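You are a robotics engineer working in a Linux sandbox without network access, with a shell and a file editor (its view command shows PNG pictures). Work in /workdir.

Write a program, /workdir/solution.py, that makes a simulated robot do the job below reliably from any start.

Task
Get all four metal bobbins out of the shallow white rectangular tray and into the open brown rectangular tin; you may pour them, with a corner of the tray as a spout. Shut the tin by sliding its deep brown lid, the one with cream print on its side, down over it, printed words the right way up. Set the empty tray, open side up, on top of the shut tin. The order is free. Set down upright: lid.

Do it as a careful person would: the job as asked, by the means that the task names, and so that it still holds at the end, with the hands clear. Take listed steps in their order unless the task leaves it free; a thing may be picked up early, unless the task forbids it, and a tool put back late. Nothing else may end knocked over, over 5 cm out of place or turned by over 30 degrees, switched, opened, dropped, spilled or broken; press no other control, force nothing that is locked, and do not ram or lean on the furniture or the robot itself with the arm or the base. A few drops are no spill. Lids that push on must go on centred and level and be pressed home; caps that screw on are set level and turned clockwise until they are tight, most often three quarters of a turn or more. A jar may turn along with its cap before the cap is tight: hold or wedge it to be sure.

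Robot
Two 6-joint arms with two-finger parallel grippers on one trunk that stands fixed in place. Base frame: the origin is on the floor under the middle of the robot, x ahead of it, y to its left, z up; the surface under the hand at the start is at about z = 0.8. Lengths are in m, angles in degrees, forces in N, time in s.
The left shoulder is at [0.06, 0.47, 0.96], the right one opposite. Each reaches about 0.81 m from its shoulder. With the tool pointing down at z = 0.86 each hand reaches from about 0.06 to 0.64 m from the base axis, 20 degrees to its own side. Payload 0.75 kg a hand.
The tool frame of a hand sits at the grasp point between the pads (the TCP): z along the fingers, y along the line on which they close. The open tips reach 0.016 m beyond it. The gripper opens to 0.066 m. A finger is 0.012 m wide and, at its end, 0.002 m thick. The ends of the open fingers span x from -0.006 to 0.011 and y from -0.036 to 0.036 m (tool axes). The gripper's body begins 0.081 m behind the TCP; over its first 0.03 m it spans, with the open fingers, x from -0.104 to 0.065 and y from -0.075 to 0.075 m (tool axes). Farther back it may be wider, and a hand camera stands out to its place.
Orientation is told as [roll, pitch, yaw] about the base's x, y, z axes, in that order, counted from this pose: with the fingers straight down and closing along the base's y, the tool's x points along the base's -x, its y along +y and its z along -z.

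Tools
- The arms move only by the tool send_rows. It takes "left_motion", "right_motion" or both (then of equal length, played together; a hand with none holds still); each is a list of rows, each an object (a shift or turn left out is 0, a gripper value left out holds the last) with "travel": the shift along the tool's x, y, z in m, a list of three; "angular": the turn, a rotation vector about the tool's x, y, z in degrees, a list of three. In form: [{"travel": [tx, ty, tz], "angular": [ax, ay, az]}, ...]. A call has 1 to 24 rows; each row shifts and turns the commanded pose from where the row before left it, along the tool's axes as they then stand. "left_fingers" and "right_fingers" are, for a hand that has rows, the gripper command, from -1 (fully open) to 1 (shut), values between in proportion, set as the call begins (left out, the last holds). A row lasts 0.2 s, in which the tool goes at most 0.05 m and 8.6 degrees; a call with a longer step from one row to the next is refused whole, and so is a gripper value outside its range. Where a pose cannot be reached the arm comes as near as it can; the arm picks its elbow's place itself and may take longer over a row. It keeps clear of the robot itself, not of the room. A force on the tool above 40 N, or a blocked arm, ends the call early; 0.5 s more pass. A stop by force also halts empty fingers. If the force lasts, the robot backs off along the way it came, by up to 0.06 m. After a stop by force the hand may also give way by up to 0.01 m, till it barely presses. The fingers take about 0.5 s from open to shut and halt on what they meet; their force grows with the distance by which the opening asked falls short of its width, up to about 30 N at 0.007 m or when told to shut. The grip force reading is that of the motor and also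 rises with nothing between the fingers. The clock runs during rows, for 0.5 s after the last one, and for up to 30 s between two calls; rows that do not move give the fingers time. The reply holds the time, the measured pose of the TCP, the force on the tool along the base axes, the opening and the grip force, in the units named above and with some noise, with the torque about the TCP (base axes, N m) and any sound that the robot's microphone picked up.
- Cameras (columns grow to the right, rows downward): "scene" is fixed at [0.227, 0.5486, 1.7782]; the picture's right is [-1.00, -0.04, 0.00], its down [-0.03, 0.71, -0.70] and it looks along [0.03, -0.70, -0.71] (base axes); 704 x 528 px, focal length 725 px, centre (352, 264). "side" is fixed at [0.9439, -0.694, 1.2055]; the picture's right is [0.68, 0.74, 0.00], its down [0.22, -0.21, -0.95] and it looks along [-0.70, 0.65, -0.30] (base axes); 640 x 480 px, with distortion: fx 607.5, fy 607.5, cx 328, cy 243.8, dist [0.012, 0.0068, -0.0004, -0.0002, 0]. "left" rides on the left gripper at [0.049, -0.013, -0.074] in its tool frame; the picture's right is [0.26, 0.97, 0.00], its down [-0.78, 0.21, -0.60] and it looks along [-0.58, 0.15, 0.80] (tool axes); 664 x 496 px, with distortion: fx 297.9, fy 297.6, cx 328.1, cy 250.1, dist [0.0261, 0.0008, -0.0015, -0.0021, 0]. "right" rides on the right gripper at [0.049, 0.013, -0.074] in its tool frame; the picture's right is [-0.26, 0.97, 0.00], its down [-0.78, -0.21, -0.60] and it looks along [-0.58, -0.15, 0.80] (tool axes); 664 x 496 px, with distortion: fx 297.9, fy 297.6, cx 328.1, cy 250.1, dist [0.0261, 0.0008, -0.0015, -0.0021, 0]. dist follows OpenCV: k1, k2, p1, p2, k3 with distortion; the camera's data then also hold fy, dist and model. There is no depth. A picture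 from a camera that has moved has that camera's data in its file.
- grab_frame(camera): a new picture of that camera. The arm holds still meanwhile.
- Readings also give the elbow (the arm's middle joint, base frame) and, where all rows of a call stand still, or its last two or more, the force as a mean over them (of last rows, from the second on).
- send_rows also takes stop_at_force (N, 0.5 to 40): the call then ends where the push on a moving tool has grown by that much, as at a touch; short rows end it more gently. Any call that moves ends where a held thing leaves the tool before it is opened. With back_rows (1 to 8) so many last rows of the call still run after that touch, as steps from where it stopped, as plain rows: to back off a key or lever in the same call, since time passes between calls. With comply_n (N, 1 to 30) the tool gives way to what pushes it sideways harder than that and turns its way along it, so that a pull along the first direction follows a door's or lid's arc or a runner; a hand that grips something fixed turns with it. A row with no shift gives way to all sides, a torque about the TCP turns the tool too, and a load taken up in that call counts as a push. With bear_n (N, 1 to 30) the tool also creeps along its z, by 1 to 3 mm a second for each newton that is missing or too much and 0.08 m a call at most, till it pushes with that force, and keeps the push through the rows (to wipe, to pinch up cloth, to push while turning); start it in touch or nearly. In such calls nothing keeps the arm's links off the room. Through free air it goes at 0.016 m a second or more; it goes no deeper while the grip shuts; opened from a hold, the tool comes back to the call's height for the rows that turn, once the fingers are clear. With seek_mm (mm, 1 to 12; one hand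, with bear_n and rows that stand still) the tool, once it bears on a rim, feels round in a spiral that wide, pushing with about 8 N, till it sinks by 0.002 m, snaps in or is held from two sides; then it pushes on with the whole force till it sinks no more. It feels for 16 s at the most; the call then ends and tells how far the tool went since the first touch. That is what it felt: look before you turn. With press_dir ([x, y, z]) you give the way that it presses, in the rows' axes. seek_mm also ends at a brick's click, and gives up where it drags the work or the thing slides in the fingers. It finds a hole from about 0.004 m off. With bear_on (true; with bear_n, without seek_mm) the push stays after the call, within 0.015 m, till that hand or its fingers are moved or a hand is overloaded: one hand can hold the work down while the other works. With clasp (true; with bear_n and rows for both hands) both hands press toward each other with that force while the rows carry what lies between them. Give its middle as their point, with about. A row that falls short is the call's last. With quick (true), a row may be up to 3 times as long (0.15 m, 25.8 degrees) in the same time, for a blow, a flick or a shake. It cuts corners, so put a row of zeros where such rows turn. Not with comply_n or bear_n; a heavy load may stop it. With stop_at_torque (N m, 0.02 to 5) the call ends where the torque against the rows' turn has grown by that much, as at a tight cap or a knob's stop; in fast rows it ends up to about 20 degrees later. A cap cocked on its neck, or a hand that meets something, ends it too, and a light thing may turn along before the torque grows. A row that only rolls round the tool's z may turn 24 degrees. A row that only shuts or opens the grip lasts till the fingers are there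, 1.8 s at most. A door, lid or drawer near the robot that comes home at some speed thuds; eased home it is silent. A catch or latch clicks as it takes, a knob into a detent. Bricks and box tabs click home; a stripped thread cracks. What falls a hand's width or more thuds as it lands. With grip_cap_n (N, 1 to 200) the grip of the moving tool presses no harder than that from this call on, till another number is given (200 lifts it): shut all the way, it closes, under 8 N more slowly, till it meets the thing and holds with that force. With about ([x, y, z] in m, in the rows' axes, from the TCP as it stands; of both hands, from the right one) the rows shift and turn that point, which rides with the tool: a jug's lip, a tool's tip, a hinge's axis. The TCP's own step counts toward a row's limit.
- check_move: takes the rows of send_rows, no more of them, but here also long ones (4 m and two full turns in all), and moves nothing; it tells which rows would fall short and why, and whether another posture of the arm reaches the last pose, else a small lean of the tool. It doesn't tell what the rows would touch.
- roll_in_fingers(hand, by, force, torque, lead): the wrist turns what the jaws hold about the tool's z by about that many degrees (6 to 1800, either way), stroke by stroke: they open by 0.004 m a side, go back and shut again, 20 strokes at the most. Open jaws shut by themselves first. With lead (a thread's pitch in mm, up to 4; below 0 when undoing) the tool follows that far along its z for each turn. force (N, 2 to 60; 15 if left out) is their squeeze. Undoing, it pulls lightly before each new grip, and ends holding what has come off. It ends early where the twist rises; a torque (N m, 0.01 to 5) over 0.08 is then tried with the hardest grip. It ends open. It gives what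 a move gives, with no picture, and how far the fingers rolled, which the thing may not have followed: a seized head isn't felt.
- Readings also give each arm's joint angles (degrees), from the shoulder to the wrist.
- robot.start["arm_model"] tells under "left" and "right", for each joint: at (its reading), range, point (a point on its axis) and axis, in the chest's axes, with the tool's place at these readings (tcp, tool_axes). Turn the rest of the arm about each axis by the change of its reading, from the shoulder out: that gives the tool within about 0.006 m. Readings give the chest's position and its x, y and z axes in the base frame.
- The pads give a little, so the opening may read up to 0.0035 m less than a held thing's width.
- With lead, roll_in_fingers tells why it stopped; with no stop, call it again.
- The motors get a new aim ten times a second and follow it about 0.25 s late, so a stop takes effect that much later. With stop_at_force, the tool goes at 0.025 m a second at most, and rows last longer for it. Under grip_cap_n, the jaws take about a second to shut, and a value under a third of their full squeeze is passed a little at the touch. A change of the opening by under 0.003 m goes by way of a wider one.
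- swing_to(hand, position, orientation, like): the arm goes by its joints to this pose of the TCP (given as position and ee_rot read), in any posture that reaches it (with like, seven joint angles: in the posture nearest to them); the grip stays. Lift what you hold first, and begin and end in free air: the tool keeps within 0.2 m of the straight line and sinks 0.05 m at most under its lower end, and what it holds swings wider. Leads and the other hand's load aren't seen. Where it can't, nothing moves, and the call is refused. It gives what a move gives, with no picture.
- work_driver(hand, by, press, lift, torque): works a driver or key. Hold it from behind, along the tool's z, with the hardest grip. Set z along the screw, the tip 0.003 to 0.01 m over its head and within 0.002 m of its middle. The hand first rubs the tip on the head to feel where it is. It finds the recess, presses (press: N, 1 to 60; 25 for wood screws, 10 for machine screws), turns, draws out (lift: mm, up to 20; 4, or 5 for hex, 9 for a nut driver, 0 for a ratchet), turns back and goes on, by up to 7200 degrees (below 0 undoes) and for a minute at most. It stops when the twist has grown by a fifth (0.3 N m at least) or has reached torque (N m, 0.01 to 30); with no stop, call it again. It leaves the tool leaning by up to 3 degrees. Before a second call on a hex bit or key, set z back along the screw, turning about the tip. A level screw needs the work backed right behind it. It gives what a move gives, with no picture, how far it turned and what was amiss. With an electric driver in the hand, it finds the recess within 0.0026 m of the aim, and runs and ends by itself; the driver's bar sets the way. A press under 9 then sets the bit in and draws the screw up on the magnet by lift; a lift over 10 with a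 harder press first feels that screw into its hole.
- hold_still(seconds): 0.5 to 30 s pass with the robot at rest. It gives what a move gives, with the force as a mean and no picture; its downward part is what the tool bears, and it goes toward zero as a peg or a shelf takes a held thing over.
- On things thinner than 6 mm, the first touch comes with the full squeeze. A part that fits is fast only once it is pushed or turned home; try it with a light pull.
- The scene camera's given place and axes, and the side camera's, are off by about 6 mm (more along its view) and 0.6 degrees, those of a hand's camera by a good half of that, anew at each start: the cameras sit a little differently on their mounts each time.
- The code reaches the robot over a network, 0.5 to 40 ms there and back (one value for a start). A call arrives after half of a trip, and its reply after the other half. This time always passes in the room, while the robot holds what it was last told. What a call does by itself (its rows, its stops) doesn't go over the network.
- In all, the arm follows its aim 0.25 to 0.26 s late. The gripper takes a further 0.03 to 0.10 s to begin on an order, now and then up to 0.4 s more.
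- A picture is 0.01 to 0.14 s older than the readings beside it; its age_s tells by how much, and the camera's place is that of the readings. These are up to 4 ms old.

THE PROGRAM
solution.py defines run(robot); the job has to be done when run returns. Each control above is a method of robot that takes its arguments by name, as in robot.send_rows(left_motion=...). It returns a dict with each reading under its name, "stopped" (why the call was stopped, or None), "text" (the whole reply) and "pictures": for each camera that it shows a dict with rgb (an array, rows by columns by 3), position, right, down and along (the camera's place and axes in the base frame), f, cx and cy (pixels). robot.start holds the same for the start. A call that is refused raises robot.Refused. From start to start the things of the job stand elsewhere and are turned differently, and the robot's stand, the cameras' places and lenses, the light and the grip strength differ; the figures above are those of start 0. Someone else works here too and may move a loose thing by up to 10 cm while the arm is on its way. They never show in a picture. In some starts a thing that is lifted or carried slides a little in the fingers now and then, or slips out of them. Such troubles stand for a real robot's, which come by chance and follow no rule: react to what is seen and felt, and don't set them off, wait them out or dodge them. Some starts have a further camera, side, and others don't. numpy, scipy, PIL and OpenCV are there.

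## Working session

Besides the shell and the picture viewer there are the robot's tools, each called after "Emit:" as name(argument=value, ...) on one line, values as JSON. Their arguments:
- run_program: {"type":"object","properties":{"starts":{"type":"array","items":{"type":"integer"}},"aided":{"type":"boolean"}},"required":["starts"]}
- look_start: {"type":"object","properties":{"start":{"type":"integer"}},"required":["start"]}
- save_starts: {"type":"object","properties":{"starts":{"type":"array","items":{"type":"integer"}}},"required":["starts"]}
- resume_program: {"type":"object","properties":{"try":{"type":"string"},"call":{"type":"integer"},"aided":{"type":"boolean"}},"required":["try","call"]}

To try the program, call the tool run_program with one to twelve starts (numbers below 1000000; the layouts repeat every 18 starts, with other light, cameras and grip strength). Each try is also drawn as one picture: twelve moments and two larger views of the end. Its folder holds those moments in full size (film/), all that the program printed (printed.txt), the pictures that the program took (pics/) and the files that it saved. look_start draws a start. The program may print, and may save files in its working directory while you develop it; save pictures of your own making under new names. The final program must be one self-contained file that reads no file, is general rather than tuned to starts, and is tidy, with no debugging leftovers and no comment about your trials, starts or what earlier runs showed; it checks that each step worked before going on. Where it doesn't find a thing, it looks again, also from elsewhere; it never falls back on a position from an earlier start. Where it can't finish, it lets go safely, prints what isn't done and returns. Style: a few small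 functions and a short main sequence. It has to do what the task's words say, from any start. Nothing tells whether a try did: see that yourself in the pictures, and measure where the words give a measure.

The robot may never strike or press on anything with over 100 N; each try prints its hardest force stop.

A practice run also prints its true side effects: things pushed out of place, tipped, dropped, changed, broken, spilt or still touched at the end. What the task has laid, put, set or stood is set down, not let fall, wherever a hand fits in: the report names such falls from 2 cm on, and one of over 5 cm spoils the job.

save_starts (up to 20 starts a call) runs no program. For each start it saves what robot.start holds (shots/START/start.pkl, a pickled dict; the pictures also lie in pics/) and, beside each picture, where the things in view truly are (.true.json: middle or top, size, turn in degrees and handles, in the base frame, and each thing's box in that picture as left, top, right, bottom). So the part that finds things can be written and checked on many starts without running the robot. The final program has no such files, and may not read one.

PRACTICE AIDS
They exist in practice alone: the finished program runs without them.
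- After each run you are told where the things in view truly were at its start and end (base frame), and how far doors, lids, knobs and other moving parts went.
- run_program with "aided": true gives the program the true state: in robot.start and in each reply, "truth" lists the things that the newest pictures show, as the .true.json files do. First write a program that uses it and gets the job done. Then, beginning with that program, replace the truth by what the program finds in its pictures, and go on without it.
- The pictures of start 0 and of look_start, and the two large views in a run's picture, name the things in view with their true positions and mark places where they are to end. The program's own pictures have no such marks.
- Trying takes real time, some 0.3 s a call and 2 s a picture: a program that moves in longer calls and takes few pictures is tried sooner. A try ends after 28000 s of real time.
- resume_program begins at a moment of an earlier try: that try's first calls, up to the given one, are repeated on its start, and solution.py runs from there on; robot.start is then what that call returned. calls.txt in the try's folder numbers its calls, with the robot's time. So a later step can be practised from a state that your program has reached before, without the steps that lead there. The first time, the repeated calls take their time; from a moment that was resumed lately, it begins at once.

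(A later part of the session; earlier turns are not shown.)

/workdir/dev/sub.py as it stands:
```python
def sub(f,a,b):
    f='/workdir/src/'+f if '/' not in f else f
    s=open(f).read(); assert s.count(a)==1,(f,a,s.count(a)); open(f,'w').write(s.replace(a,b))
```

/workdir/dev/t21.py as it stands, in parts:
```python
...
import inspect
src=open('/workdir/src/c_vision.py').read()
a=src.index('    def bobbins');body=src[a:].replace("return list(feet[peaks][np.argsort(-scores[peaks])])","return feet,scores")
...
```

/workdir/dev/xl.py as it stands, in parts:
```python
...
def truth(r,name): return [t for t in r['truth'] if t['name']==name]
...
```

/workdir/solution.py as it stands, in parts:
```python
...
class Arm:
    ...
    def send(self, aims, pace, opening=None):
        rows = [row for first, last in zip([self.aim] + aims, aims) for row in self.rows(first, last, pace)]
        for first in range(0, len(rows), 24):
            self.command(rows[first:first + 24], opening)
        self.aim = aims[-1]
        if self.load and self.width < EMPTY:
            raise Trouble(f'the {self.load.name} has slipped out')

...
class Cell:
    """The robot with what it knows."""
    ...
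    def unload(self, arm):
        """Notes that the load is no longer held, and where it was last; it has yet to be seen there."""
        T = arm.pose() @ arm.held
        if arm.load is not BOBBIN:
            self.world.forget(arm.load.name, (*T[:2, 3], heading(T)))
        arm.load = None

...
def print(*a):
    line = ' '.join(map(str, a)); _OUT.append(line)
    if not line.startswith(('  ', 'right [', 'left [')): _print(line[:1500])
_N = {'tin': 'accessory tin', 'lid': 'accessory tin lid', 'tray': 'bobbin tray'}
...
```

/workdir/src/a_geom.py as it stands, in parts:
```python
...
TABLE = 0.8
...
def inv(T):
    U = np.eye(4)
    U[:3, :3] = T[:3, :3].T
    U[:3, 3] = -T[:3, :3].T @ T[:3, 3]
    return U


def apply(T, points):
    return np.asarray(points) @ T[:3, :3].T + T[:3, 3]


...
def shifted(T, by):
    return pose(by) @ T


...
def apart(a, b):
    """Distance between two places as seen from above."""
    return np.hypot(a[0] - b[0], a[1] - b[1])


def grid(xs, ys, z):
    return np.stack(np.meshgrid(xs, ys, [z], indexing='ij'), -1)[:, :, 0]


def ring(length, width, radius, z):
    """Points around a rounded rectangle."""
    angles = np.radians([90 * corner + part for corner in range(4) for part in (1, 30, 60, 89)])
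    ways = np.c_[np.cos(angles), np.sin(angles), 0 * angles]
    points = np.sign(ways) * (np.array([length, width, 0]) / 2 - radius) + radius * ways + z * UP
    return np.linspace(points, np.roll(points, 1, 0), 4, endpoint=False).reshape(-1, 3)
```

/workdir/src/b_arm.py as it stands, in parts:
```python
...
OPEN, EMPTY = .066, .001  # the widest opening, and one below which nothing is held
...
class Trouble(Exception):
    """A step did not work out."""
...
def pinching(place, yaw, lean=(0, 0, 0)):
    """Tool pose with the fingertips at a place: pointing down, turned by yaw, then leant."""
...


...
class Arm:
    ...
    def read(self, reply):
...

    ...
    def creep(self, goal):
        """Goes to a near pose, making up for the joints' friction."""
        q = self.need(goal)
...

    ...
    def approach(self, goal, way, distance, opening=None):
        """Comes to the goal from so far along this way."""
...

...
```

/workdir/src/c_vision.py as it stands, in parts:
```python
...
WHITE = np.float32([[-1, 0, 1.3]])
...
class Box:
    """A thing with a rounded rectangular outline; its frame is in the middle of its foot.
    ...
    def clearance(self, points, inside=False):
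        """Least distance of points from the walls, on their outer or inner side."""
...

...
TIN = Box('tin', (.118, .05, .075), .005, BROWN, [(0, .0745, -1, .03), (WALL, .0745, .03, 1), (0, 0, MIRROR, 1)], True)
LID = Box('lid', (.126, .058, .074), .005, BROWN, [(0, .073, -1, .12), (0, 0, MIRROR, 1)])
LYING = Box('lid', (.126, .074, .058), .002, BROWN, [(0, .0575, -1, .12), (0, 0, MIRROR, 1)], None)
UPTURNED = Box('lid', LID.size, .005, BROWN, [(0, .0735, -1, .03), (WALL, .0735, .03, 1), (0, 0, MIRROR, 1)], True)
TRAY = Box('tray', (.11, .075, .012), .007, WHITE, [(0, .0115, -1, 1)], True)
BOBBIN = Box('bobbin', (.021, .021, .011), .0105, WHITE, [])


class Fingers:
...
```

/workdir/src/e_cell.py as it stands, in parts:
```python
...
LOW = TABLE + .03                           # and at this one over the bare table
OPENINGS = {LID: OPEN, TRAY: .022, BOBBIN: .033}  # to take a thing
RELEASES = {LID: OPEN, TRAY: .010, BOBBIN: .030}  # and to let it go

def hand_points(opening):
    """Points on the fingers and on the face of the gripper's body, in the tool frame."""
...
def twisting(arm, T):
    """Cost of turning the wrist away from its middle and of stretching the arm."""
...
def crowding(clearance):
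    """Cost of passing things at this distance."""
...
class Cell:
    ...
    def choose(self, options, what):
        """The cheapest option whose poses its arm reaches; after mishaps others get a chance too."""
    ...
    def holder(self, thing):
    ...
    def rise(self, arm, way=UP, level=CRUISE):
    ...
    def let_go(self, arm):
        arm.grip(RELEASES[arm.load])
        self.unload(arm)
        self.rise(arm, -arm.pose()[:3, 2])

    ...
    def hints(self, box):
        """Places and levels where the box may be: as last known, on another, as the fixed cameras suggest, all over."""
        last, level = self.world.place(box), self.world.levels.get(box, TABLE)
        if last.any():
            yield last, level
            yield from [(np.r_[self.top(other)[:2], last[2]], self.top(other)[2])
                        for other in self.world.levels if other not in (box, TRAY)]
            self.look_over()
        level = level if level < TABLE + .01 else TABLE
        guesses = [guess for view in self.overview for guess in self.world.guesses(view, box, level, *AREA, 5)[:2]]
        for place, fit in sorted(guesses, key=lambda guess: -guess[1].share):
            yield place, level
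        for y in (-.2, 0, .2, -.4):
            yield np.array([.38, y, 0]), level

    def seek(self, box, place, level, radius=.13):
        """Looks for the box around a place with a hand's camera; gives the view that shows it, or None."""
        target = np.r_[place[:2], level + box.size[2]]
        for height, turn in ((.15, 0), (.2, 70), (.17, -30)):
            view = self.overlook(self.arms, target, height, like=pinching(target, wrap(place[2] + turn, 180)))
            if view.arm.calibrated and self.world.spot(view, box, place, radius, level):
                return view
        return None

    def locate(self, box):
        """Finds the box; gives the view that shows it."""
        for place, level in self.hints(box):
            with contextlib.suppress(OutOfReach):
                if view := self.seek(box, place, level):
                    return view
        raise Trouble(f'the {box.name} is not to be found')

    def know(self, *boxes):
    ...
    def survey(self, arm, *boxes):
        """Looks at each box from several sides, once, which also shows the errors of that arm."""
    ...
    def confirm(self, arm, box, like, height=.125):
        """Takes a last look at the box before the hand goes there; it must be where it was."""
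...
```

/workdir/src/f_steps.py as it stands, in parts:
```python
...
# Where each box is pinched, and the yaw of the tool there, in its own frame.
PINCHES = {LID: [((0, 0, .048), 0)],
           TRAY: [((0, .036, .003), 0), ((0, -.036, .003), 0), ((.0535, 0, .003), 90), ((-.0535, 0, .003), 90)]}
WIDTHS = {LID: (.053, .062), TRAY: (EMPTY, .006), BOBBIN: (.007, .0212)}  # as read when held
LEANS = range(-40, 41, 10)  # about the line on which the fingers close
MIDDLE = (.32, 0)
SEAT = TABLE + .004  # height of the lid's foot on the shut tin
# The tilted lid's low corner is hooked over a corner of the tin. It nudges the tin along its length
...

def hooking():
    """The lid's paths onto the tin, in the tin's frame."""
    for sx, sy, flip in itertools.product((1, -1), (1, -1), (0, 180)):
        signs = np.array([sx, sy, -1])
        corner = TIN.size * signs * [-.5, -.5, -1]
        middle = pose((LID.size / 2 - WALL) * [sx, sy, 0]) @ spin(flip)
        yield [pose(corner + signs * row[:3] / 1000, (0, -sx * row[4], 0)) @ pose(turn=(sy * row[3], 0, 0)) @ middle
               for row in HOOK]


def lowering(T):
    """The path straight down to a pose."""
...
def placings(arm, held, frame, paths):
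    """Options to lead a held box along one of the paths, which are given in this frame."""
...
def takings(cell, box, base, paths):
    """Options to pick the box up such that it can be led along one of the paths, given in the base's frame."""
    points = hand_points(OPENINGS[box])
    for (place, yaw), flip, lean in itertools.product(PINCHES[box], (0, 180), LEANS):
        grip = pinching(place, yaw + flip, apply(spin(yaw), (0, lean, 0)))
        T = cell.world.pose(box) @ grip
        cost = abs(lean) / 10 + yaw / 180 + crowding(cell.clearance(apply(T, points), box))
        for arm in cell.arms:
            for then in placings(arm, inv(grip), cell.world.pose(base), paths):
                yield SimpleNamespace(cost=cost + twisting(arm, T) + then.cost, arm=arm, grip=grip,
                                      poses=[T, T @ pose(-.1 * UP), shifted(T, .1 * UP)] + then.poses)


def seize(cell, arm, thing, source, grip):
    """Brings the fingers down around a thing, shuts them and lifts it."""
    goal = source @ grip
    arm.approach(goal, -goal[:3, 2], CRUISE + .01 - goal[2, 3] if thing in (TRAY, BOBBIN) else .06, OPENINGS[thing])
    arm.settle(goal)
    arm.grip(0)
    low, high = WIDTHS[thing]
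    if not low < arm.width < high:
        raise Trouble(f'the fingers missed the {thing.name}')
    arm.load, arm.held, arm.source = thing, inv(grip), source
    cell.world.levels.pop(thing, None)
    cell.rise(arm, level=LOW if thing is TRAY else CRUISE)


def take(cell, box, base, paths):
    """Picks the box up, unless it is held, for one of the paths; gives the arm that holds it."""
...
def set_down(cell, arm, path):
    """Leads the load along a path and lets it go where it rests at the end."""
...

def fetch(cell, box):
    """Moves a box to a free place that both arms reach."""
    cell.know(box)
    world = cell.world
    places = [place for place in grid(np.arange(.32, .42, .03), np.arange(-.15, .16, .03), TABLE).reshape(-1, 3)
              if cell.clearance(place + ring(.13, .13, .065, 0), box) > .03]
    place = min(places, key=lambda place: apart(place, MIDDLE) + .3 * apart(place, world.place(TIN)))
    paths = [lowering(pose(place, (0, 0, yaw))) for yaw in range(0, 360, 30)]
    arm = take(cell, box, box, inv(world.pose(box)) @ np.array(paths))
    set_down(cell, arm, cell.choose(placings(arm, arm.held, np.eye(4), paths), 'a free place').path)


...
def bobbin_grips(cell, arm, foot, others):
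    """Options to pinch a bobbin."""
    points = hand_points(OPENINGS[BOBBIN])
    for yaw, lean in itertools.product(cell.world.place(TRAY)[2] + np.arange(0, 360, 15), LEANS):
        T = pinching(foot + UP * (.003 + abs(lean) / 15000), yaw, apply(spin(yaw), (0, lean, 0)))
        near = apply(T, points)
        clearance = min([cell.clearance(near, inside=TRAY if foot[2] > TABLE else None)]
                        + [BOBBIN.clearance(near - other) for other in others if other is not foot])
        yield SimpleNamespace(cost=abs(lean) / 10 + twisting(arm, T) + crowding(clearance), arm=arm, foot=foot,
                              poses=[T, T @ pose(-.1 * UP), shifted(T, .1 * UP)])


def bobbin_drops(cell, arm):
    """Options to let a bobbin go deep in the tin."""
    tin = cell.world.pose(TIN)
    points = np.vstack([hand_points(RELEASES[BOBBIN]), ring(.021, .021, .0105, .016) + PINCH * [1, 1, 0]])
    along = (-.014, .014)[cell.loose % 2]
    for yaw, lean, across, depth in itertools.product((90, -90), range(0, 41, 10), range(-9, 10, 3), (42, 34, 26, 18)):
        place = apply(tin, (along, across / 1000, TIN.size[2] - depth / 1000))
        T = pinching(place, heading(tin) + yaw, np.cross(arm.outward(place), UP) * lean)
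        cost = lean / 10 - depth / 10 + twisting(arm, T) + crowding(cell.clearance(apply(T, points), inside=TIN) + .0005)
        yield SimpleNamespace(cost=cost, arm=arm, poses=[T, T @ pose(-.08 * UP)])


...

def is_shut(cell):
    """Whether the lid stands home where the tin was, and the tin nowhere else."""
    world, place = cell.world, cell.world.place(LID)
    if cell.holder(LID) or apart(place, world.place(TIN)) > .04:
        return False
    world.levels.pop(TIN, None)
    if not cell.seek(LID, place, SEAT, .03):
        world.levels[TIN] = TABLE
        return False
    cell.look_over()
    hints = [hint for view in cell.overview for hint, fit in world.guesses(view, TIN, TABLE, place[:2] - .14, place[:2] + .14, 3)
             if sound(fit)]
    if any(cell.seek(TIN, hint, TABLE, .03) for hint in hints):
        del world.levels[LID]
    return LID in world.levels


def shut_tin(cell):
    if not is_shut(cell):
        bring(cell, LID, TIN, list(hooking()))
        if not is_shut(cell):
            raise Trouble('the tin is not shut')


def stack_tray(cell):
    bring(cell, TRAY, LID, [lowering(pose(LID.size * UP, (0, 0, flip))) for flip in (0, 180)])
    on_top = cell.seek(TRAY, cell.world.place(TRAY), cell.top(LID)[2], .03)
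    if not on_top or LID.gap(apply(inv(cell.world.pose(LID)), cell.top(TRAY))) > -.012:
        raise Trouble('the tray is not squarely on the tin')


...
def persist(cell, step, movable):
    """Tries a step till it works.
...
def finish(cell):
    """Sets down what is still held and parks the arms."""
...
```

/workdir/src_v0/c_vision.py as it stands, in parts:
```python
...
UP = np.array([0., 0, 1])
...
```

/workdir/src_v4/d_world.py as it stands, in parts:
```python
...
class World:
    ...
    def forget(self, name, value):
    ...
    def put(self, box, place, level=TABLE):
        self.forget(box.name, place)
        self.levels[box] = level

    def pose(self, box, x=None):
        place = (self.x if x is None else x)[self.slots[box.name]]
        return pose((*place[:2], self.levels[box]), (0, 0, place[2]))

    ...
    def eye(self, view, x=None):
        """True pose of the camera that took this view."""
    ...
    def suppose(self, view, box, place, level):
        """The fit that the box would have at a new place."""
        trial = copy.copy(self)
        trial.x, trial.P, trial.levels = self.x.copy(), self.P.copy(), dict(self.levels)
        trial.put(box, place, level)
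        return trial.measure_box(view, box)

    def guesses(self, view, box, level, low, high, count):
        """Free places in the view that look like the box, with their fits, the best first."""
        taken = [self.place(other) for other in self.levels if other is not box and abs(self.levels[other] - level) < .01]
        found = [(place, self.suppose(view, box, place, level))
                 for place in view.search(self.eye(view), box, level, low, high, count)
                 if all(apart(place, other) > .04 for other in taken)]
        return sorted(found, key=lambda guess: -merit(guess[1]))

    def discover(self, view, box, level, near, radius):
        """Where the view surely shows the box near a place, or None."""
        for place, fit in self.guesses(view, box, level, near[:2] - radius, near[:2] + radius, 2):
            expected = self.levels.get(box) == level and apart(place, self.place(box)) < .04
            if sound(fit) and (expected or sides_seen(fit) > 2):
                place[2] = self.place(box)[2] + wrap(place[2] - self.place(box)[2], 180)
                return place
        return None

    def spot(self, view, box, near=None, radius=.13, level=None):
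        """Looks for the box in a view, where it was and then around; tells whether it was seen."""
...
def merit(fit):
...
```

View /workdir/pics/o1.png

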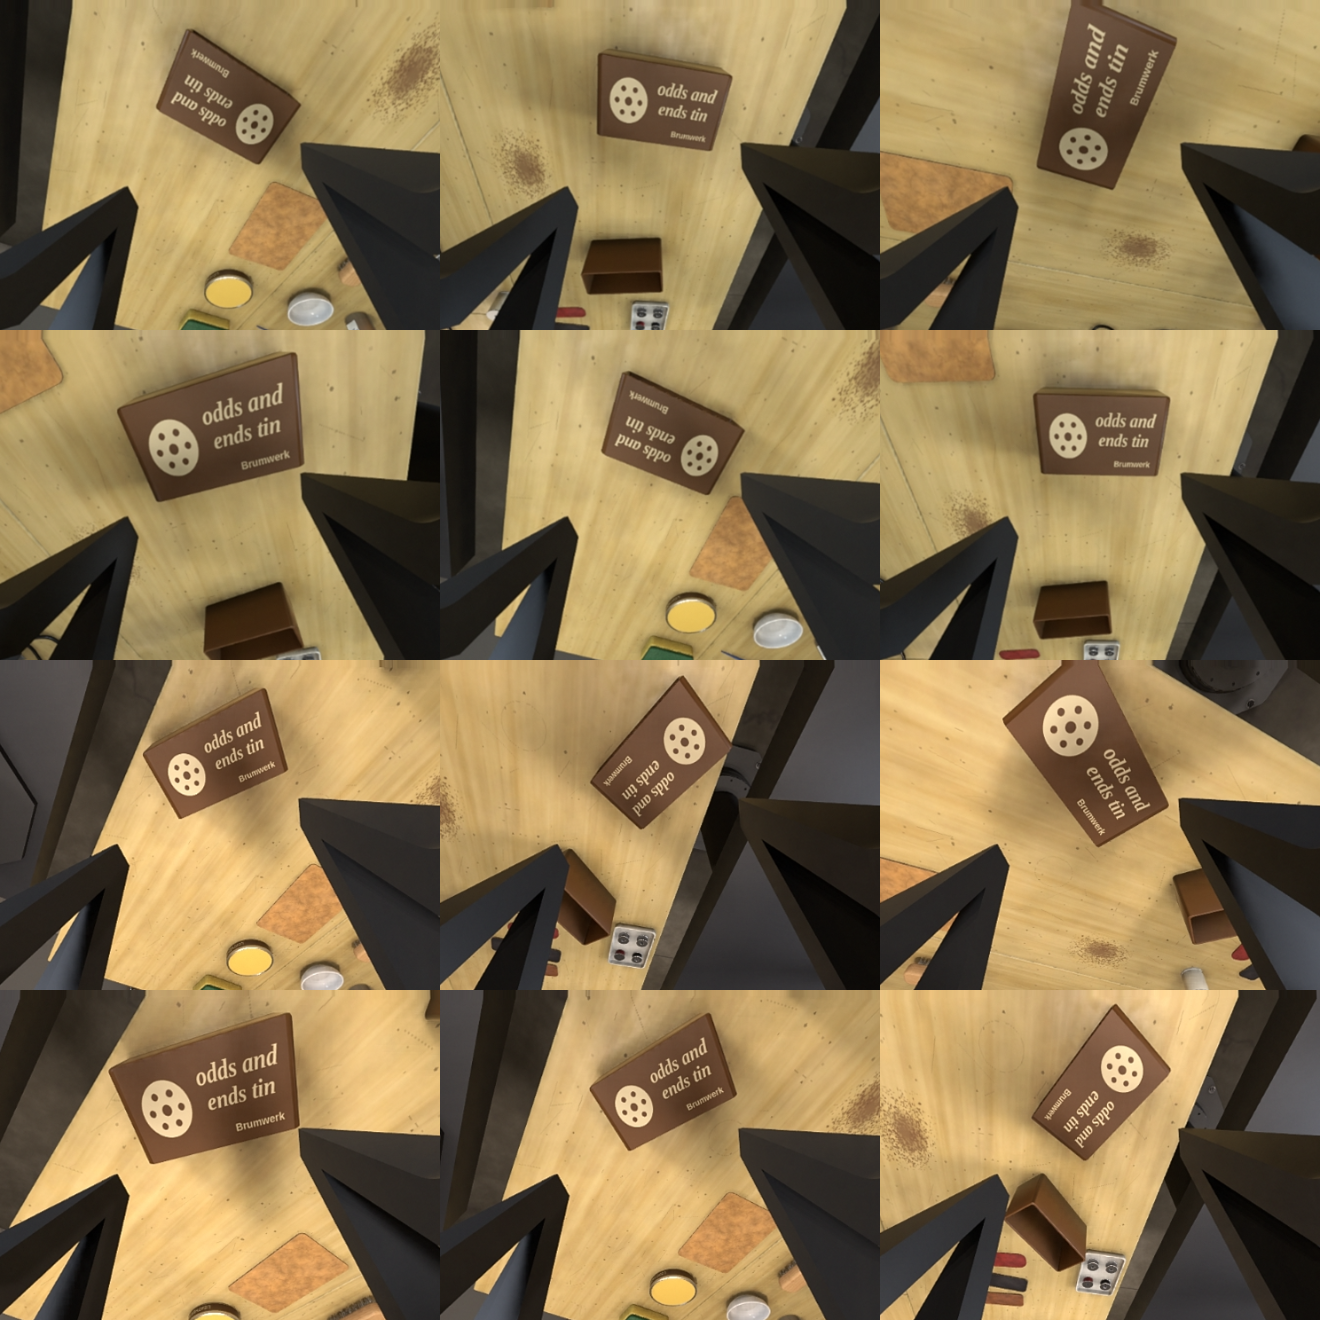

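```bash
cd /workdir; cat > /tmp/e.py <<'E'
exec(open('/workdir/dev/sub.py').read())
sub('c_vision.py',"""BOBBIN = Box('bobbin', (.021, .021, .011), .0105, WHITE, [])
""","""BOBBIN = Box('bobbin', (.021, .021, .011), .0105, WHITE, [])
LID_FORMS = [LID, LYING, UPTURNED]  # how the lid may land if it falls
""")
sub('d_world.py',"""        self.forget(box.name, place)
        self.levels[box] = level
""","""        self.forget(box.name, place)
        self.levels = {other: self.levels[other] for other in self.others(box)} | {box: level}

    def others(self, box):
        return [other for other in self.levels if other.name != box.name]
""")
sub('d_world.py',"trial.x, trial.P, trial.levels = self.x.copy(), self.P.copy(), dict(self.levels)","trial.x, trial.P = self.x.copy(), self.P.copy()")
sub('d_world.py',"for other in self.levels if other is not box and abs(self.levels[other] - level) < .01]","for other in self.others(box) if abs(self.levels[other] - level) < .01]")
sub('d_world.py','''    def discover(self,''','''    def likeliest(self, view, forms, level, near, radius):
        """Which of a box's forms the view shows best near a place."""
        def match(form):
            guesses = self.guesses(view, form, level, near[:2] - radius, near[:2] + radius, 2)
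            return max((merit(fit) for _, fit in guesses), default=0)
        return max(forms, key=match) if forms[1:] else forms[0]

    def discover(self,''')
sub('e_cell.py',"for other in self.world.levels if other not in (box, TRAY)]","for other in self.world.others(box) if other is not TRAY]")
sub('e_cell.py','''    def seek(self, box, place, level, radius=.13):
        """Looks for the box around a place with a hand's camera; gives the view that shows it, or None."""
        target = np.r_[place[:2], level + box.size[2]]
''','''    def seek(self, forms, place, level, radius=.13):
        """Looks around a place with a hand's camera; gives the view that shows one of these forms, or None."""
        target = np.r_[place[:2], level + forms[0].size[2]]
''')
sub('e_cell.py','''            if view.arm.calibrated and self.world.spot(view, box, place, radius, level):
''','''            box = self.world.likeliest(view, forms, level, place, radius)
            if view.arm.calibrated and self.world.spot(view, box, place, radius, level):
''')
sub('e_cell.py','''        for place, level in self.hints(box):
            with contextlib.suppress(OutOfReach):
                if view := self.seek(box, place, level):
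                    return view
''','''        forms = LID_FORMS if box in LID_FORMS and self.world.place(box).any() else [box]
        for place, level in self.hints(box):
            with contextlib.suppress(OutOfReach):
                if view := self.seek(forms, place, level):
                    if box not in self.world.levels:
                        raise Trouble(f'the {box.name} has turned over')
                    return view
''')
sub('e_cell.py',"""OPENINGS = {LID: OPEN, TRAY: .022, BOBBIN: .033}  # to take a thing
RELEASES = {LID: OPEN, TRAY: .010, BOBBIN: .030}  # and to let it go""","""OPENINGS = {'lid': OPEN, 'tray': .022, 'bobbin': .033}  # to take a thing
RELEASES = {'lid': OPEN, 'tray': .010, 'bobbin': .030}  # and to let it go""")
sub('e_cell.py',"RELEASES[arm.load]","RELEASES[arm.load.name]")
import re
p='/workdir/src/f_steps.py';s=open(p).read()
s=s.replace("OPENINGS[box]","OPENINGS[box.name]").replace("OPENINGS[thing]","OPENINGS[thing.name]").replace("OPENINGS[BOBBIN]","OPENINGS['bobbin']").replace("RELEASES[BOBBIN]","RELEASES['bobbin']").replace("WIDTHS[thing]","WIDTHS[thing.name]").replace("PINCHES[box]","PINCHES[box.name]")
s=s.replace("PINCHES = {LID:","PINCHES = {'lid':").replace("           TRAY: [((0, .036","           'tray': [((0, .036").replace("{LID: (.053, .062), TRAY: (EMPTY, .006), BOBBIN:","{'lid': (.053, .062), 'tray': (EMPTY, .006), 'bobbin':")
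s=s.replace("cell.seek(LID,","cell.seek([LID],").replace("cell.seek(TIN,","cell.seek([TIN],").replace("cell.seek(TRAY,","cell.seek([TRAY],")
open(p,'w').write(s)
sub('f_steps.py','''def fetch(cell, box):
    """Moves a box to a free place that both arms reach."""
    cell.know(box)
    world = cell.world
    places = [place for place in grid(np.arange(.32, .42, .03), np.arange(-.15, .16, .03), TABLE).reshape(-1, 3)
              if cell.clearance(place + ring(.13, .13, .065, 0), box) > .03]
    place = min(places, key=lambda place: apart(place, MIDDLE) + .3 * apart(place, world.place(TIN)))
    paths = [lowering(pose(place, (0, 0, yaw))) for yaw in range(0, 360, 30)]
    arm = take(cell, box, box, inv(world.pose(box)) @ np.array(paths))
    set_down(cell, arm, cell.choose(placings(arm, arm.held, np.eye(4), paths), 'a free place').path)
''','''def fetch(cell, box, rest=np.eye(4)):
    """Moves a box to a roomy place within reach, and sets it down there in this pose."""
    cell.know(box)
    place = min(grid(np.arange(.34, .41, .03), np.arange(-.3, .31, .03), TABLE).reshape(-1, 3),
                key=lambda place: abs(place[1]) - 5 * min(cell.clearance(place[None], box), .13))
    paths = [lowering(pose(place, (0, 0, yaw)) @ rest) for yaw in range(0, 360, 30)]
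    arm = cell.holder(box) or take(cell, box, box, inv(cell.world.pose(box)) @ np.array(paths))
    set_down(cell, arm, cell.choose(placings(arm, arm.held, np.eye(4), paths), 'a free place').path)
''')
sub('f_steps.py',"MIDDLE = (.32, 0)\n","")
sub('f_steps.py','''

def hooking():''','''# Fingertips that press on the lying lid's upper edge and go this way stand it up: beyond its middle, and high (mm).
ROLL = [(28, 57), (38, 58), (48, 57), (58, 54), (62, 46), (64, 38), (66, 30), (82, 30), (105, 36)]
# Let go on its edge like this, the upturned lid sinks onto its side with its mouth toward +y.
KEELED = pose((0, -.03, 0), (-55, 0, 0)) @ pose((0, -LID.size[1] / 2, 0))


def hooking():''')
sub('f_steps.py','''def is_shut(cell):''','''def rollings(cell):
    """Options to roll the lying lid over one of its long edges, best over that toward +y."""
    lid, points = cell.world.pose(LYING), hand_points(OPEN)
    for arm, side, yaw, lean in itertools.product(cell.arms, (1, -1), (90, -90), (-20, -10, 0, 10, 20)):
        steps = [pinching((0, side * far / 1000, high / 1000), yaw, (side * lean, 0, 0)) for far, high in ROLL]
        path = lid @ np.array(steps)
        cost = 5 * (side < 0) + abs(lean - 3) / 5 + crowding(cell.clearance(apply(path[-2], points), LYING) - .01)
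        yield SimpleNamespace(cost=cost + twisting(arm, path[0]) + twisting(arm, path[-1]), arm=arm, steps=steps,
                              poses=[shifted(path[0], .05 * UP), *path])


def right_lid(cell):
    """Gives a lid that has tumbled a quarter turn toward standing upright."""
    if UPTURNED in cell.world.levels or cell.holder(UPTURNED):
        fetch(cell, UPTURNED, KEELED)
    elif LYING in cell.world.levels:
        cell.survey(cell.choose(rollings(cell), 'the lid').arm, LYING)
        plan = cell.choose(rollings(cell), 'the lid')
        cell.confirm(plan.arm, LYING, plan.poses[1])
        path = cell.world.pose(LYING) @ np.array(plan.steps)
        plan.arm.approach(path[0], UP, .05)
        del cell.world.levels[LYING]
        for goal in path[1:]:
            plan.arm.creep(goal)
        cell.rise(plan.arm)


def is_shut(cell):''')
sub('f_steps.py','''def shut_tin(cell):
''','''def shut_tin(cell):
    right_lid(cell)
''')
E
python3 /tmp/e.py; grep -n "levels" src/*.py | grep -v "world.levels\|self.levels"; sed -n '/^def is_shut/,/^def stack_tray/p' src/f_steps.py
```

```text
src/e_cell.py:176:        """Places and levels where the box may be: as last known, on another, as the fixed cameras suggest, all over."""
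def is_shut(cell):
    """Whether the lid stands home where the tin was, and the tin nowhere else."""
    world, place = cell.world, cell.world.place(LID)
    if cell.holder(LID) or apart(place, world.place(TIN)) > .04:
        return False
    world.levels.pop(TIN, None)
    if not cell.seek([LID], place, SEAT, .03):
        world.levels[TIN] = TABLE
        return False
    cell.look_over()
    hints = [hint for view in cell.overview for hint, fit in world.guesses(view, TIN, TABLE, place[:2] - .14, place[:2] + .14, 3)
             if sound(fit)]
    if any(cell.seek([TIN], hint, TABLE, .03) for hint in hints):
        del world.levels[LID]
    return LID in world.levels


def shut_tin(cell):
    right_lid(cell)
    if not is_shut(cell):
        bring(cell, LID, TIN, list(hooking()))
        if not is_shut(cell):
            raise Trouble('the tin is not shut')


def stack_tray(cell):
```

```bash
cd /workdir; cat > /tmp/e.py <<'E'
exec(open('/workdir/dev/sub.py').read())
sub('f_steps.py',"(-20, -10, 0, 10, 20)):","(-30, -20, -10, 0, 10)):")
sub('f_steps.py',"abs(lean - 3) / 5","abs(lean + 3) / 5")
sub('f_steps.py',"cell.clearance(place[None], box), .13))","cell.clearance(place[None], box), .12))")
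E
python3 /tmp/e.py
cat > dev/sab5.py <<'E'


_K = dict(n=0)
def _state(cell):
    t = _ST['spy'].truth.get(_N['lid']); return t and (t['centre'], t['yaw'], t['tilt'])
_take = take
def take(cell, box, base, paths):
    arm = _take(cell, box, base, paths)
    if box is LID and base is TIN:
        _K['n'] += 1
        if _K['n'] == 1:
            fetch(cell, LID, KEELED); cell.mishaps = 0; raise Trouble('SAB laid')
        if _K['n'] in (2, 3):
            plan = cell.choose(placings(arm, arm.held, cell.world.pose(base), paths), '')
            if _K['n'] == 3: cell.confirm(arm, base, plan.poses[1])
            arm.send([arm.aim], .02, OPEN); cell.unload(arm); cell.robot.hold_still(seconds=2); cell.mishaps = 0
            raise Trouble(f'SAB dropped at {cell.world.place(LID)}')
    return arm
_locate = Cell.locate
def _spy_locate(s, box):
    try: return _locate(s, box)
    finally:
        if box in LID_FORMS: print('LOC', _ST['spy'].n, [k for k, f in enumerate(LID_FORMS) if f in s.world.levels], s.world.place(LID), _state(s))
Cell.locate = _spy_locate
def _sab(robot):
    cell = Cell(robot); cell.know(LID, TIN, TRAY); cell.mishaps = 0
    def step(cell):
        if _K.get('t', 0) > 14: raise KeyError
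        _K['t'] = _K.get('t', 0) + 1
        if cell.mishaps > 6: raise KeyError
        shut_tin(cell)
    persist(cell, step, LID); finish(cell)
_run = _sab
E
sh dev/build.sh; cat dev/sab5.py >> solution.py; python3 -m py_compile solution.py
```

```text
1359 solution.py
```

Emit:
run_program(starts=[163,164,167,169,175,176], aided=true)

```text
start 163: the program ran to its end; ended at 174 s after 103 calls; force stops 1, the hardest at 44 N; side effects: none; picture: runs/020_start163/film.png
truly, at the start (base frame, m): full bobbin middle [0.265, 0.185, 0.809], turned -90.0 degrees; accessory tin middle [0.357, -0.013, 0.837], turned 59.0 degrees; empty bobbin middle [0.265, 0.135, 0.809], turned -90.0 degrees; empty bobbin middle [0.299, 0.135, 0.809], turned -90.0 degrees; full bobbin middle [0.299, 0.185, 0.809], turned -90.0 degrees; accessory tin lid middle [0.394, -0.229, 0.837], turned 65.0 degrees; bobbin tray middle [0.282, 0.16, 0.806], turned -90.0 degrees; leather tab middle [0.462, 0.165, 0.801], turned -83.0 degrees; leather strap middle [0.477, 0.225, 0.801], turned -95.0 degrees; leather strap middle [0.482, 0.285, 0.801], turned -86.0 degrees; heavy thread spool middle [0.572, 0.125, 0.822], turned -90.0 degrees; leather panel middle [0.57, -0.3, 0.801], turned -87.0 degrees
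truly, at the end (base frame, m): full bobbin middle [0.265, 0.185, 0.809], turned -90.0 degrees; accessory tin middle [0.357, -0.013, 0.837], turned 59.0 degrees; empty bobbin middle [0.265, 0.135, 0.809], turned -90.0 degrees; empty bobbin middle [0.299, 0.135, 0.809], turned -90.0 degrees; full bobbin middle [0.299, 0.185, 0.809], turned -90.0 degrees; accessory tin lid middle [0.408, -0.178, 0.837], turned 56.0 degrees; bobbin tray middle [0.282, 0.16, 0.806], turned -90.0 degrees; leather panel middle [0.57, -0.3, 0.801], turned -87.0 degrees; leather wax tin middle [0.56, -0.45, 0.811], turned -90.0 degrees; leather strap middle [0.482, 0.285, 0.801], turned -86.0 degrees; nail brush middle [0.72, -0.28, 0.817], turned -85.0 degrees; leather strap middle [0.477, 0.225, 0.801], turned -95.0 degrees; heavy thread spool middle [0.572, 0.125, 0.822], turned -90.0 degrees; leather tab middle [0.462, 0.165, 0.801], turned -83.0 degrees; dip dish middle [0.72, -0.42, 0.815], turned -90.0 degrees
LOC 3 [0] [ 0.39 -0.22 67.54] ([0.394, -0.229, 0.837], 65.0, 0)
SAB laid
LOC 41 [1] [ 0.4  -0.18 61.75] ([0.402, -0.178, 0.829], 60.0, 90)
the lid has turned over
stopped in row 3 (right hand): the force on the tool passed its limit at 44 N (the readings are from after the stop); the commanded pose is now the measured one
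LOC 63 [1] [ 0.43 -0.19 53.64] ([0.432, -0.188, 0.829], 54.0, 90)
the lid has turned over
LOC 84 [2] [ 0.41 -0.18 53.46] ([0.414, -0.176, 0.837], 54.0, 180)
the lid has turned over
stopped in row 3 (right hand): the held thing left the tool; the commanded pose is now the measured one
LOC 103 [2] [ 0.4  -0.18 55.29] ([0.408, -0.178, 0.837], 56.0, 180)
the lid has turned over
Traceback (most recent call last):
  File "solution.py", line 1353, in run
    try: _run(_ST['spy'])
         ~~~~^^^^^^^^^^^^
  File "solution.py", line 1391, in _sab
    persist(cell, step, LID); finish(cell)
    ~~~~~~~^^^^^^^^^^^^^^^^^
  File "solution.py", line 1241, in persist
    step(cell)
    ~~~~^^^^^^
  File "solution.py", line 1389, in step
    if cell.mishaps > 6: raise KeyError
                         ^^^^^^^^^^^^^^
KeyError

real 287 cpu 37 calls 103

start 164: the program ran to its end; ended at 225 s after 140 calls; force stops 0; side effects: none; picture: runs/020_start164/film.png
truly, at the start (base frame, m): full bobbin middle [0.363, 0.263, 0.809], turned -90.0 degrees; accessory tin middle [0.298, 0.047, 0.837], turned 100.0 degrees; empty bobbin middle [0.363, 0.213, 0.809], turned -90.0 degrees; empty bobbin middle [0.397, 0.213, 0.809], turned -90.0 degrees; full bobbin middle [0.397, 0.263, 0.809], turned -90.0 degrees; accessory tin lid middle [0.482, -0.124, 0.837], turned 78.0 degrees; bobbin tray middle [0.38, 0.238, 0.806], turned -90.0 degrees; leather tab middle [0.56, 0.243, 0.801], turned -83.0 degrees; leather strap middle [0.575, 0.303, 0.801], turned -95.0 degrees; leather strap middle [0.58, 0.363, 0.801], turned -86.0 degrees
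truly, at the end (base frame, m): full bobbin middle [0.363, 0.263, 0.809], turned -90.0 degrees; accessory tin middle [0.298, 0.049, 0.837], turned 101.0 degrees; empty bobbin middle [0.363, 0.213, 0.809], turned -90.0 degrees; empty bobbin middle [0.397, 0.213, 0.809], turned -90.0 degrees; full bobbin middle [0.397, 0.263, 0.809], turned -90.0 degrees; accessory tin lid middle [0.331, -0.189, 0.837], turned 72.0 degrees; bobbin tray middle [0.38, 0.238, 0.806], turned -90.0 degrees; leather strap middle [0.58, 0.363, 0.801], turned -86.0 degrees; leather strap middle [0.575, 0.303, 0.801], turned -95.0 degrees; leather panel middle [0.57, -0.3, 0.801], turned -87.0 degrees; leather tab middle [0.56, 0.243, 0.801], turned -83.0 degrees
LOC 3 [0] [ 0.48 -0.14 81.72] ([0.482, -0.124, 0.837], 78.0, 0)
SAB laid
LOC 47 [1] [ 0.34 -0.11 64.23] ([0.335, -0.118, 0.829], 64.0, 90)
the lid has turned over
LOC 72 [2] [ 0.33 -0.11 64.56] ([0.32, -0.112, 0.837], 64.0, 180)
the lid has turned over
the right hand met something
the right hand met something
LOC 117 [1] [ 0.35 -0.12 60.31] ([0.341, -0.119, 0.829], 60.0, 90)
the lid has turned over
LOC 140 [2] [ 0.34 -0.19 72.56] ([0.331, -0.189, 0.837], 72.0, 180)
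the lid has turned over
Traceback (most recent call last):
  File "solution.py", line 1353, in run
    try: _run(_ST['spy'])
         ~~~~^^^^^^^^^^^^
  File "solution.py", line 1391, in _sab
    persist(cell, step, LID); finish(cell)
    ~~~~~~~^^^^^^^^^^^^^^^^^
  File "solution.py", line 1241, in persist
    step(cell)
    ~~~~^^^^^^
  File "solution.py", line 1389, in step
    if cell.mishaps > 6: raise KeyError
                         ^^^^^^^^^^^^^^
KeyError

real 375 cpu 44 calls 140

start 167: the program ran to its end; ended at 298 s after 203 calls; force stops 0; side effects: none; picture: runs/020_start167/film.png
truly, at the start (base frame, m): full bobbin middle [0.363, 0.226, 0.809], turned -90.0 degrees; accessory tin middle [0.365, -0.013, 0.837], turned -28.0 degrees; empty bobbin middle [0.363, 0.176, 0.809], turned -90.0 degrees; empty bobbin middle [0.397, 0.176, 0.809], turned -90.0 degrees; full bobbin middle [0.397, 0.226, 0.809], turned -90.0 degrees; accessory tin lid middle [0.441, -0.279, 0.837], turned -17.0 degrees; bobbin tray middle [0.38, 0.201, 0.806], turned -90.0 degrees; leather tab middle [0.56, 0.206, 0.801], turned -83.0 degrees; leather strap middle [0.575, 0.266, 0.801], turned -95.0 degrees; leather strap middle [0.58, 0.326, 0.801], turned -86.0 degrees
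truly, at the end (base frame, m): full bobbin middle [0.363, 0.226, 0.809], turned -90.0 degrees; accessory tin middle [0.366, -0.002, 0.837], turned -28.0 degrees; empty bobbin middle [0.363, 0.176, 0.809], turned -90.0 degrees; empty bobbin middle [0.397, 0.176, 0.809], turned -90.0 degrees; full bobbin middle [0.397, 0.226, 0.809], turned -90.0 degrees; accessory tin lid middle [0.366, -0.002, 0.842], turned -28.0 degrees; bobbin tray middle [0.38, 0.201, 0.806], turned -90.0 degrees; leather wax tin middle [0.56, -0.5, 0.811], turned -90.0 degrees; leather panel middle [0.57, -0.35, 0.801], turned -87.0 degrees; leather strap middle [0.58, 0.326, 0.801], turned -86.0 degrees; leather strap middle [0.575, 0.266, 0.801], turned -95.0 degrees; sponge middle [0.57, -0.63, 0.816]; leather tab middle [0.56, 0.206, 0.801], turned -83.0 degrees
LOC 3 [0] [  0.45  -0.27 -15.74] ([0.441, -0.279, 0.837], -17.0, 0)
SAB laid
LOC 44 [1] [ 0.33 -0.17 56.86] ([0.326, -0.172, 0.829], 57.0, 90)
the lid has turned over
LOC 69 [2] [ 0.31 -0.17 56.66] ([0.305, -0.165, 0.842], 57.0, 170)
the lid has turned over
LOC 98 [1] [ 0.33 -0.17 28.94] ([0.331, -0.165, 0.829], 29.0, 90)
the lid has turned over
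LOC 119 [0] [ 0.32 -0.15 28.64] ([0.321, -0.147, 0.837], 29.0, 0)
SAB dropped at [ 0.32 -0.15 28.58]
LOC 137 [0] [ 0.28 -0.18 39.52] ([0.272, -0.175, 0.837], 40.0, 0)
SAB dropped at [  0.32  -0.13 -28.55]
LOC 155 [0] [  0.32  -0.13 -28.56] ([0.316, -0.128, 0.837], -28.0, 0)
real 505 cpu 57 calls 203

start 169: the program ran to its end; ended at 325 s after 214 calls; force stops 0; side effects: none; picture: runs/020_start169/film.png
truly, at the start (base frame, m): full bobbin middle [0.293, 0.135, 0.809], turned -90.0 degrees; accessory tin middle [0.421, 0.003, 0.837], turned -110.0 degrees; empty bobbin middle [0.293, 0.085, 0.809], turned -90.0 degrees; empty bobbin middle [0.327, 0.085, 0.809], turned -90.0 degrees; full bobbin middle [0.327, 0.135, 0.809], turned -90.0 degrees; accessory tin lid middle [0.392, -0.233, 0.837], turned 134.0 degrees; bobbin tray middle [0.31, 0.11, 0.806], turned -90.0 degrees; leather tab middle [0.49, 0.115, 0.801], turned -83.0 degrees; leather strap middle [0.505, 0.175, 0.801], turned -95.0 degrees; leather strap middle [0.51, 0.235, 0.801], turned -86.0 degrees; heavy thread spool middle [0.6, 0.075, 0.822], turned -90.0 degrees; leather panel middle [0.62, -0.35, 0.801], turned -87.0 degrees
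truly, at the end (base frame, m): full bobbin middle [0.293, 0.135, 0.809], turned -90.0 degrees; accessory tin middle [0.43, 0.002, 0.837], turned -110.0 degrees; empty bobbin middle [0.293, 0.085, 0.809], turned -90.0 degrees; empty bobbin middle [0.327, 0.085, 0.809], turned -90.0 degrees; full bobbin middle [0.327, 0.135, 0.809], turned -90.0 degrees; accessory tin lid middle [0.43, 0.002, 0.842], turned -110.0 degrees; bobbin tray middle [0.31, 0.11, 0.806], turned -90.0 degrees; leather strap middle [0.51, 0.235, 0.801], turned -86.0 degrees; leather wax tin middle [0.61, -0.5, 0.811], turned -90.0 degrees; leather panel middle [0.62, -0.35, 0.801], turned -87.0 degrees; leather strap middle [0.505, 0.175, 0.801], turned -95.0 degrees
LOC 3 [0] [  0.39  -0.23 -49.06] ([0.392, -0.233, 0.837], 134.0, 0)
SAB laid
LOC 45 [1] [ 0.33 -0.17 35.16] ([0.333, -0.171, 0.829], -144.0, 90)
the lid has turned over
LOC 53 [1] [ 0.33 -0.17 35.26] ([0.333, -0.171, 0.829], -144.0, 90)
LOC 74 [2] [ 0.32 -0.16 35.06] ([0.326, -0.158, 0.837], -145.0, 180)
the lid has turned over
LOC 107 [1] [ 0.33 -0.16 27.02] ([0.332, -0.155, 0.829], -153.0, 90)
the lid has turned over
LOC 111 [1] [ 0.33 -0.16 26.95] ([0.332, -0.155, 0.829], -153.0, 90)
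LOC 132 [0] [ 0.32 -0.14 26.79] ([0.323, -0.141, 0.837], -153.0, 0)
SAB dropped at [ 0.32 -0.15 26.85]
LOC 148 [0] [ 0.32 -0.14 29.  ] ([0.322, -0.142, 0.837], -151.0, 0)
SAB dropped at [ 0.49 -0.1  50.25]
LOC 166 [0] [ 0.49 -0.1  50.34] ([0.497, -0.102, 0.837], -129.0, 0)
real 533 cpu 69 calls 214

start 175: the program ran to its end; ended at 649 s after 346 calls; force stops 0; side effects: spares tin lid on the floor; spares tin lid was dropped, not set down; picture: runs/020_start175/film.png
truly, at the start (base frame, m): full bobbin middle [0.413, -0.024, 0.809], turned -90.0 degrees; accessory tin middle [0.466, -0.186, 0.837], turned 84.0 degrees; empty bobbin middle [0.413, -0.074, 0.809], turned -90.0 degrees; empty bobbin middle [0.447, -0.074, 0.809], turned -90.0 degrees; full bobbin middle [0.447, -0.024, 0.809], turned -90.0 degrees; accessory tin lid middle [0.353, -0.366, 0.837], turned -1.0 degrees; bobbin tray middle [0.43, -0.049, 0.806], turned -90.0 degrees; leather tab middle [0.61, -0.044, 0.801], turned -83.0 degrees; leather strap middle [0.625, 0.016, 0.801], turned -95.0 degrees; leather strap middle [0.63, 0.076, 0.801], turned -86.0 degrees
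truly, at the end (base frame, m): full bobbin middle [0.413, -0.024, 0.809], turned -90.0 degrees; accessory tin middle [0.469, -0.186, 0.837], turned 83.0 degrees; empty bobbin middle [0.413, -0.074, 0.809], turned -90.0 degrees; empty bobbin middle [0.447, -0.074, 0.809], turned -90.0 degrees; full bobbin middle [0.447, -0.024, 0.809], turned -90.0 degrees; bobbin tray middle [0.43, -0.049, 0.806], turned -90.0 degrees; leather panel middle [0.62, -0.4, 0.801], turned -87.0 degrees; leather wax tin middle [0.61, -0.55, 0.811], turned -90.0 degrees; nail brush middle [0.77, -0.38, 0.817], turned -85.0 degrees; dip dish middle [0.77, -0.52, 0.815], turned -90.0 degrees; sponge middle [0.62, -0.68, 0.816]; sewing machine oil bottle middle [0.9, -0.52, 0.856], turned -90.0 degrees; heavy thread spool middle [0.72, -0.084, 0.822], turned -90.0 degrees; leather tab middle [0.61, -0.044, 0.801], turned -83.0 degrees
LOC 3 [0] [ 0.35 -0.37 -0.22] ([0.353, -0.366, 0.837], -1.0, 0)
SAB laid
LOC 43 [1] [  0.34   0.12 120.33] ([0.338, 0.12, 0.829], 121.0, 90)
the lid has turned over
LOC 69 [2] [  0.33   0.12 121.45] ([0.33, 0.117, 0.837], 121.0, 180)
the lid has turned over
LOC 116 [1] [  0.3    0.1  123.81] ([0.299, 0.097, 0.829], 123.0, 90)
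the lid has turned over
LOC 137 [0] [  0.29   0.1  124.85] ([0.292, 0.092, 0.837], 124.0, 0)
SAB dropped at [  0.29   0.1  124.08]
LOC 172 [1] [ 0.61 -0.39 93.52] ([0.511, 0.091, 0.037], -153.0, 180)
the lid has turned over
LOC 182 [1] [ 0.62 -0.39 93.57] ([0.511, 0.091, 0.037], -153.0, 180)
LOC 205 [1] [ 0.62 -0.39 93.46] ([0.511, 0.091, 0.037], -153.0, 180)
the lid has turned over
LOC 211 [1] [ 0.62 -0.39 93.42] ([0.511, 0.091, 0.037], -153.0, 180)
LOC 234 [1] [ 0.61 -0.39 93.36] ([0.511, 0.091, 0.037], -153.0, 180)
the lid has turned over
LOC 240 [1] [ 0.61 -0.39 93.45] ([0.511, 0.091, 0.037], -153.0, 180)
LOC 313 [] [ 0.61 -0.39 93.45] ([0.511, 0.091, 0.037], -153.0, 180)
the lid is not to be found
LOC 317 [1] [ 0.62 -0.39 93.52] ([0.511, 0.091, 0.037], -153.0, 180)
the lid has turned over
LOC 323 [1] [ 0.62 -0.39 93.47] ([0.511, 0.091, 0.037], -153.0, 180)
LOC 346 [1] [ 0.62 -0.39 93.49] ([0.511, 0.091, 0.037], -153.0, 180)
the lid has turned over
Traceback (most recent call last):
  File "solution.py", line 1353, in run
    try: _run(_ST['spy'])
         ~~~~^^^^^^^^^^^^
  File "solution.py", line 1391, in _sab
    persist(cell, step, LID); finish(cell)
    ~~~~~~~^^^^^^^^^^^^^^^^^
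  File "solution.py", line 1241, in persist
    step(cell)
    ~~~~^^^^^^
  File "solution.py", line 1389, in step
    if cell.mishaps > 6: raise KeyError
                         ^^^^^^^^^^^^^^
KeyError

real 1084 cpu 197 calls 346

start 176: the program ran to its end; ended at 246 s after 158 calls; force stops 0; side effects: none; picture: runs/020_start176/film.png
truly, at the start (base frame, m): full bobbin middle [0.242, 0.185, 0.809], turned -90.0 degrees; accessory tin middle [0.274, 0.004, 0.837], turned 40.0 degrees; empty bobbin middle [0.242, 0.135, 0.809], turned -90.0 degrees; empty bobbin middle [0.276, 0.135, 0.809], turned -90.0 degrees; full bobbin middle [0.276, 0.185, 0.809], turned -90.0 degrees; accessory tin lid middle [0.316, -0.203, 0.837], turned 20.0 degrees; bobbin tray middle [0.259, 0.16, 0.806], turned -90.0 degrees; leather tab middle [0.439, 0.165, 0.801], turned -83.0 degrees; leather strap middle [0.454, 0.225, 0.801], turned -95.0 degrees; leather strap middle [0.459, 0.285, 0.801], turned -86.0 degrees; heavy thread spool middle [0.549, 0.125, 0.822], turned -90.0 degrees
truly, at the end (base frame, m): full bobbin middle [0.242, 0.185, 0.809], turned -90.0 degrees; accessory tin middle [0.258, 0.018, 0.837], turned 46.0 degrees; empty bobbin middle [0.242, 0.135, 0.809], turned -90.0 degrees; empty bobbin middle [0.276, 0.135, 0.809], turned -90.0 degrees; full bobbin middle [0.276, 0.185, 0.809], turned -90.0 degrees; accessory tin lid middle [0.434, -0.092, 0.829], turned 90.0 degrees; bobbin tray middle [0.259, 0.16, 0.806], turned -90.0 degrees; heavy thread spool middle [0.549, 0.125, 0.822], turned -90.0 degrees; leather tab middle [0.439, 0.165, 0.801], turned -83.0 degrees; leather panel middle [0.57, -0.3, 0.801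], turned -87.0 degrees; leather strap middle [0.459, 0.285, 0.801], turned -86.0 degrees; leather strap middle [0.454, 0.225, 0.801], turned -95.0 degrees; leather wax tin middle [0.56, -0.45, 0.811], turned -90.0 degrees
LOC 3 [0] [ 0.32 -0.2  24.35] ([0.316, -0.203, 0.837], 20.0, 0)
SAB laid
LOC 40 [1] [ 0.4  -0.09 59.55] ([0.4, -0.092, 0.829], 59.0, 90)
the lid has turned over
LOC 66 [2] [ 0.37 -0.07 59.35] ([0.377, -0.081, 0.844], 59.0, 161)
the lid has turned over
LOC 95 [1] [ 0.39 -0.09 89.18] ([0.386, -0.097, 0.829], 89.0, 90)
the lid has turned over
LOC 116 [1] [ 0.4  -0.09 90.04] ([0.403, -0.094, 0.829], 89.0, 90)
the lid has turned over
LOC 137 [1] [ 0.41 -0.09 90.72] ([0.41, -0.093, 0.829], 90.0, 90)
the lid has turned over
LOC 158 [1] [ 0.43 -0.09 90.71] ([0.434, -0.092, 0.829], 90.0, 90)
the lid has turned over
Traceback (most recent call last):
  File "solution.py", line 1353, in run
    try: _run(_ST['spy'])
         ~~~~^^^^^^^^^^^^
  File "solution.py", line 1391, in _sab
    persist(cell, step, LID); finish(cell)
    ~~~~~~~^^^^^^^^^^^^^^^^^
  File "solution.py", line 1241, in persist
    step(cell)
    ~~~~^^^^^^
  File "solution.py", line 1389, in step
    if cell.mishaps > 6: raise KeyError
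                         ^^^^^^^^^^^^^^
KeyError

real 400 cpu 46 calls 158
```

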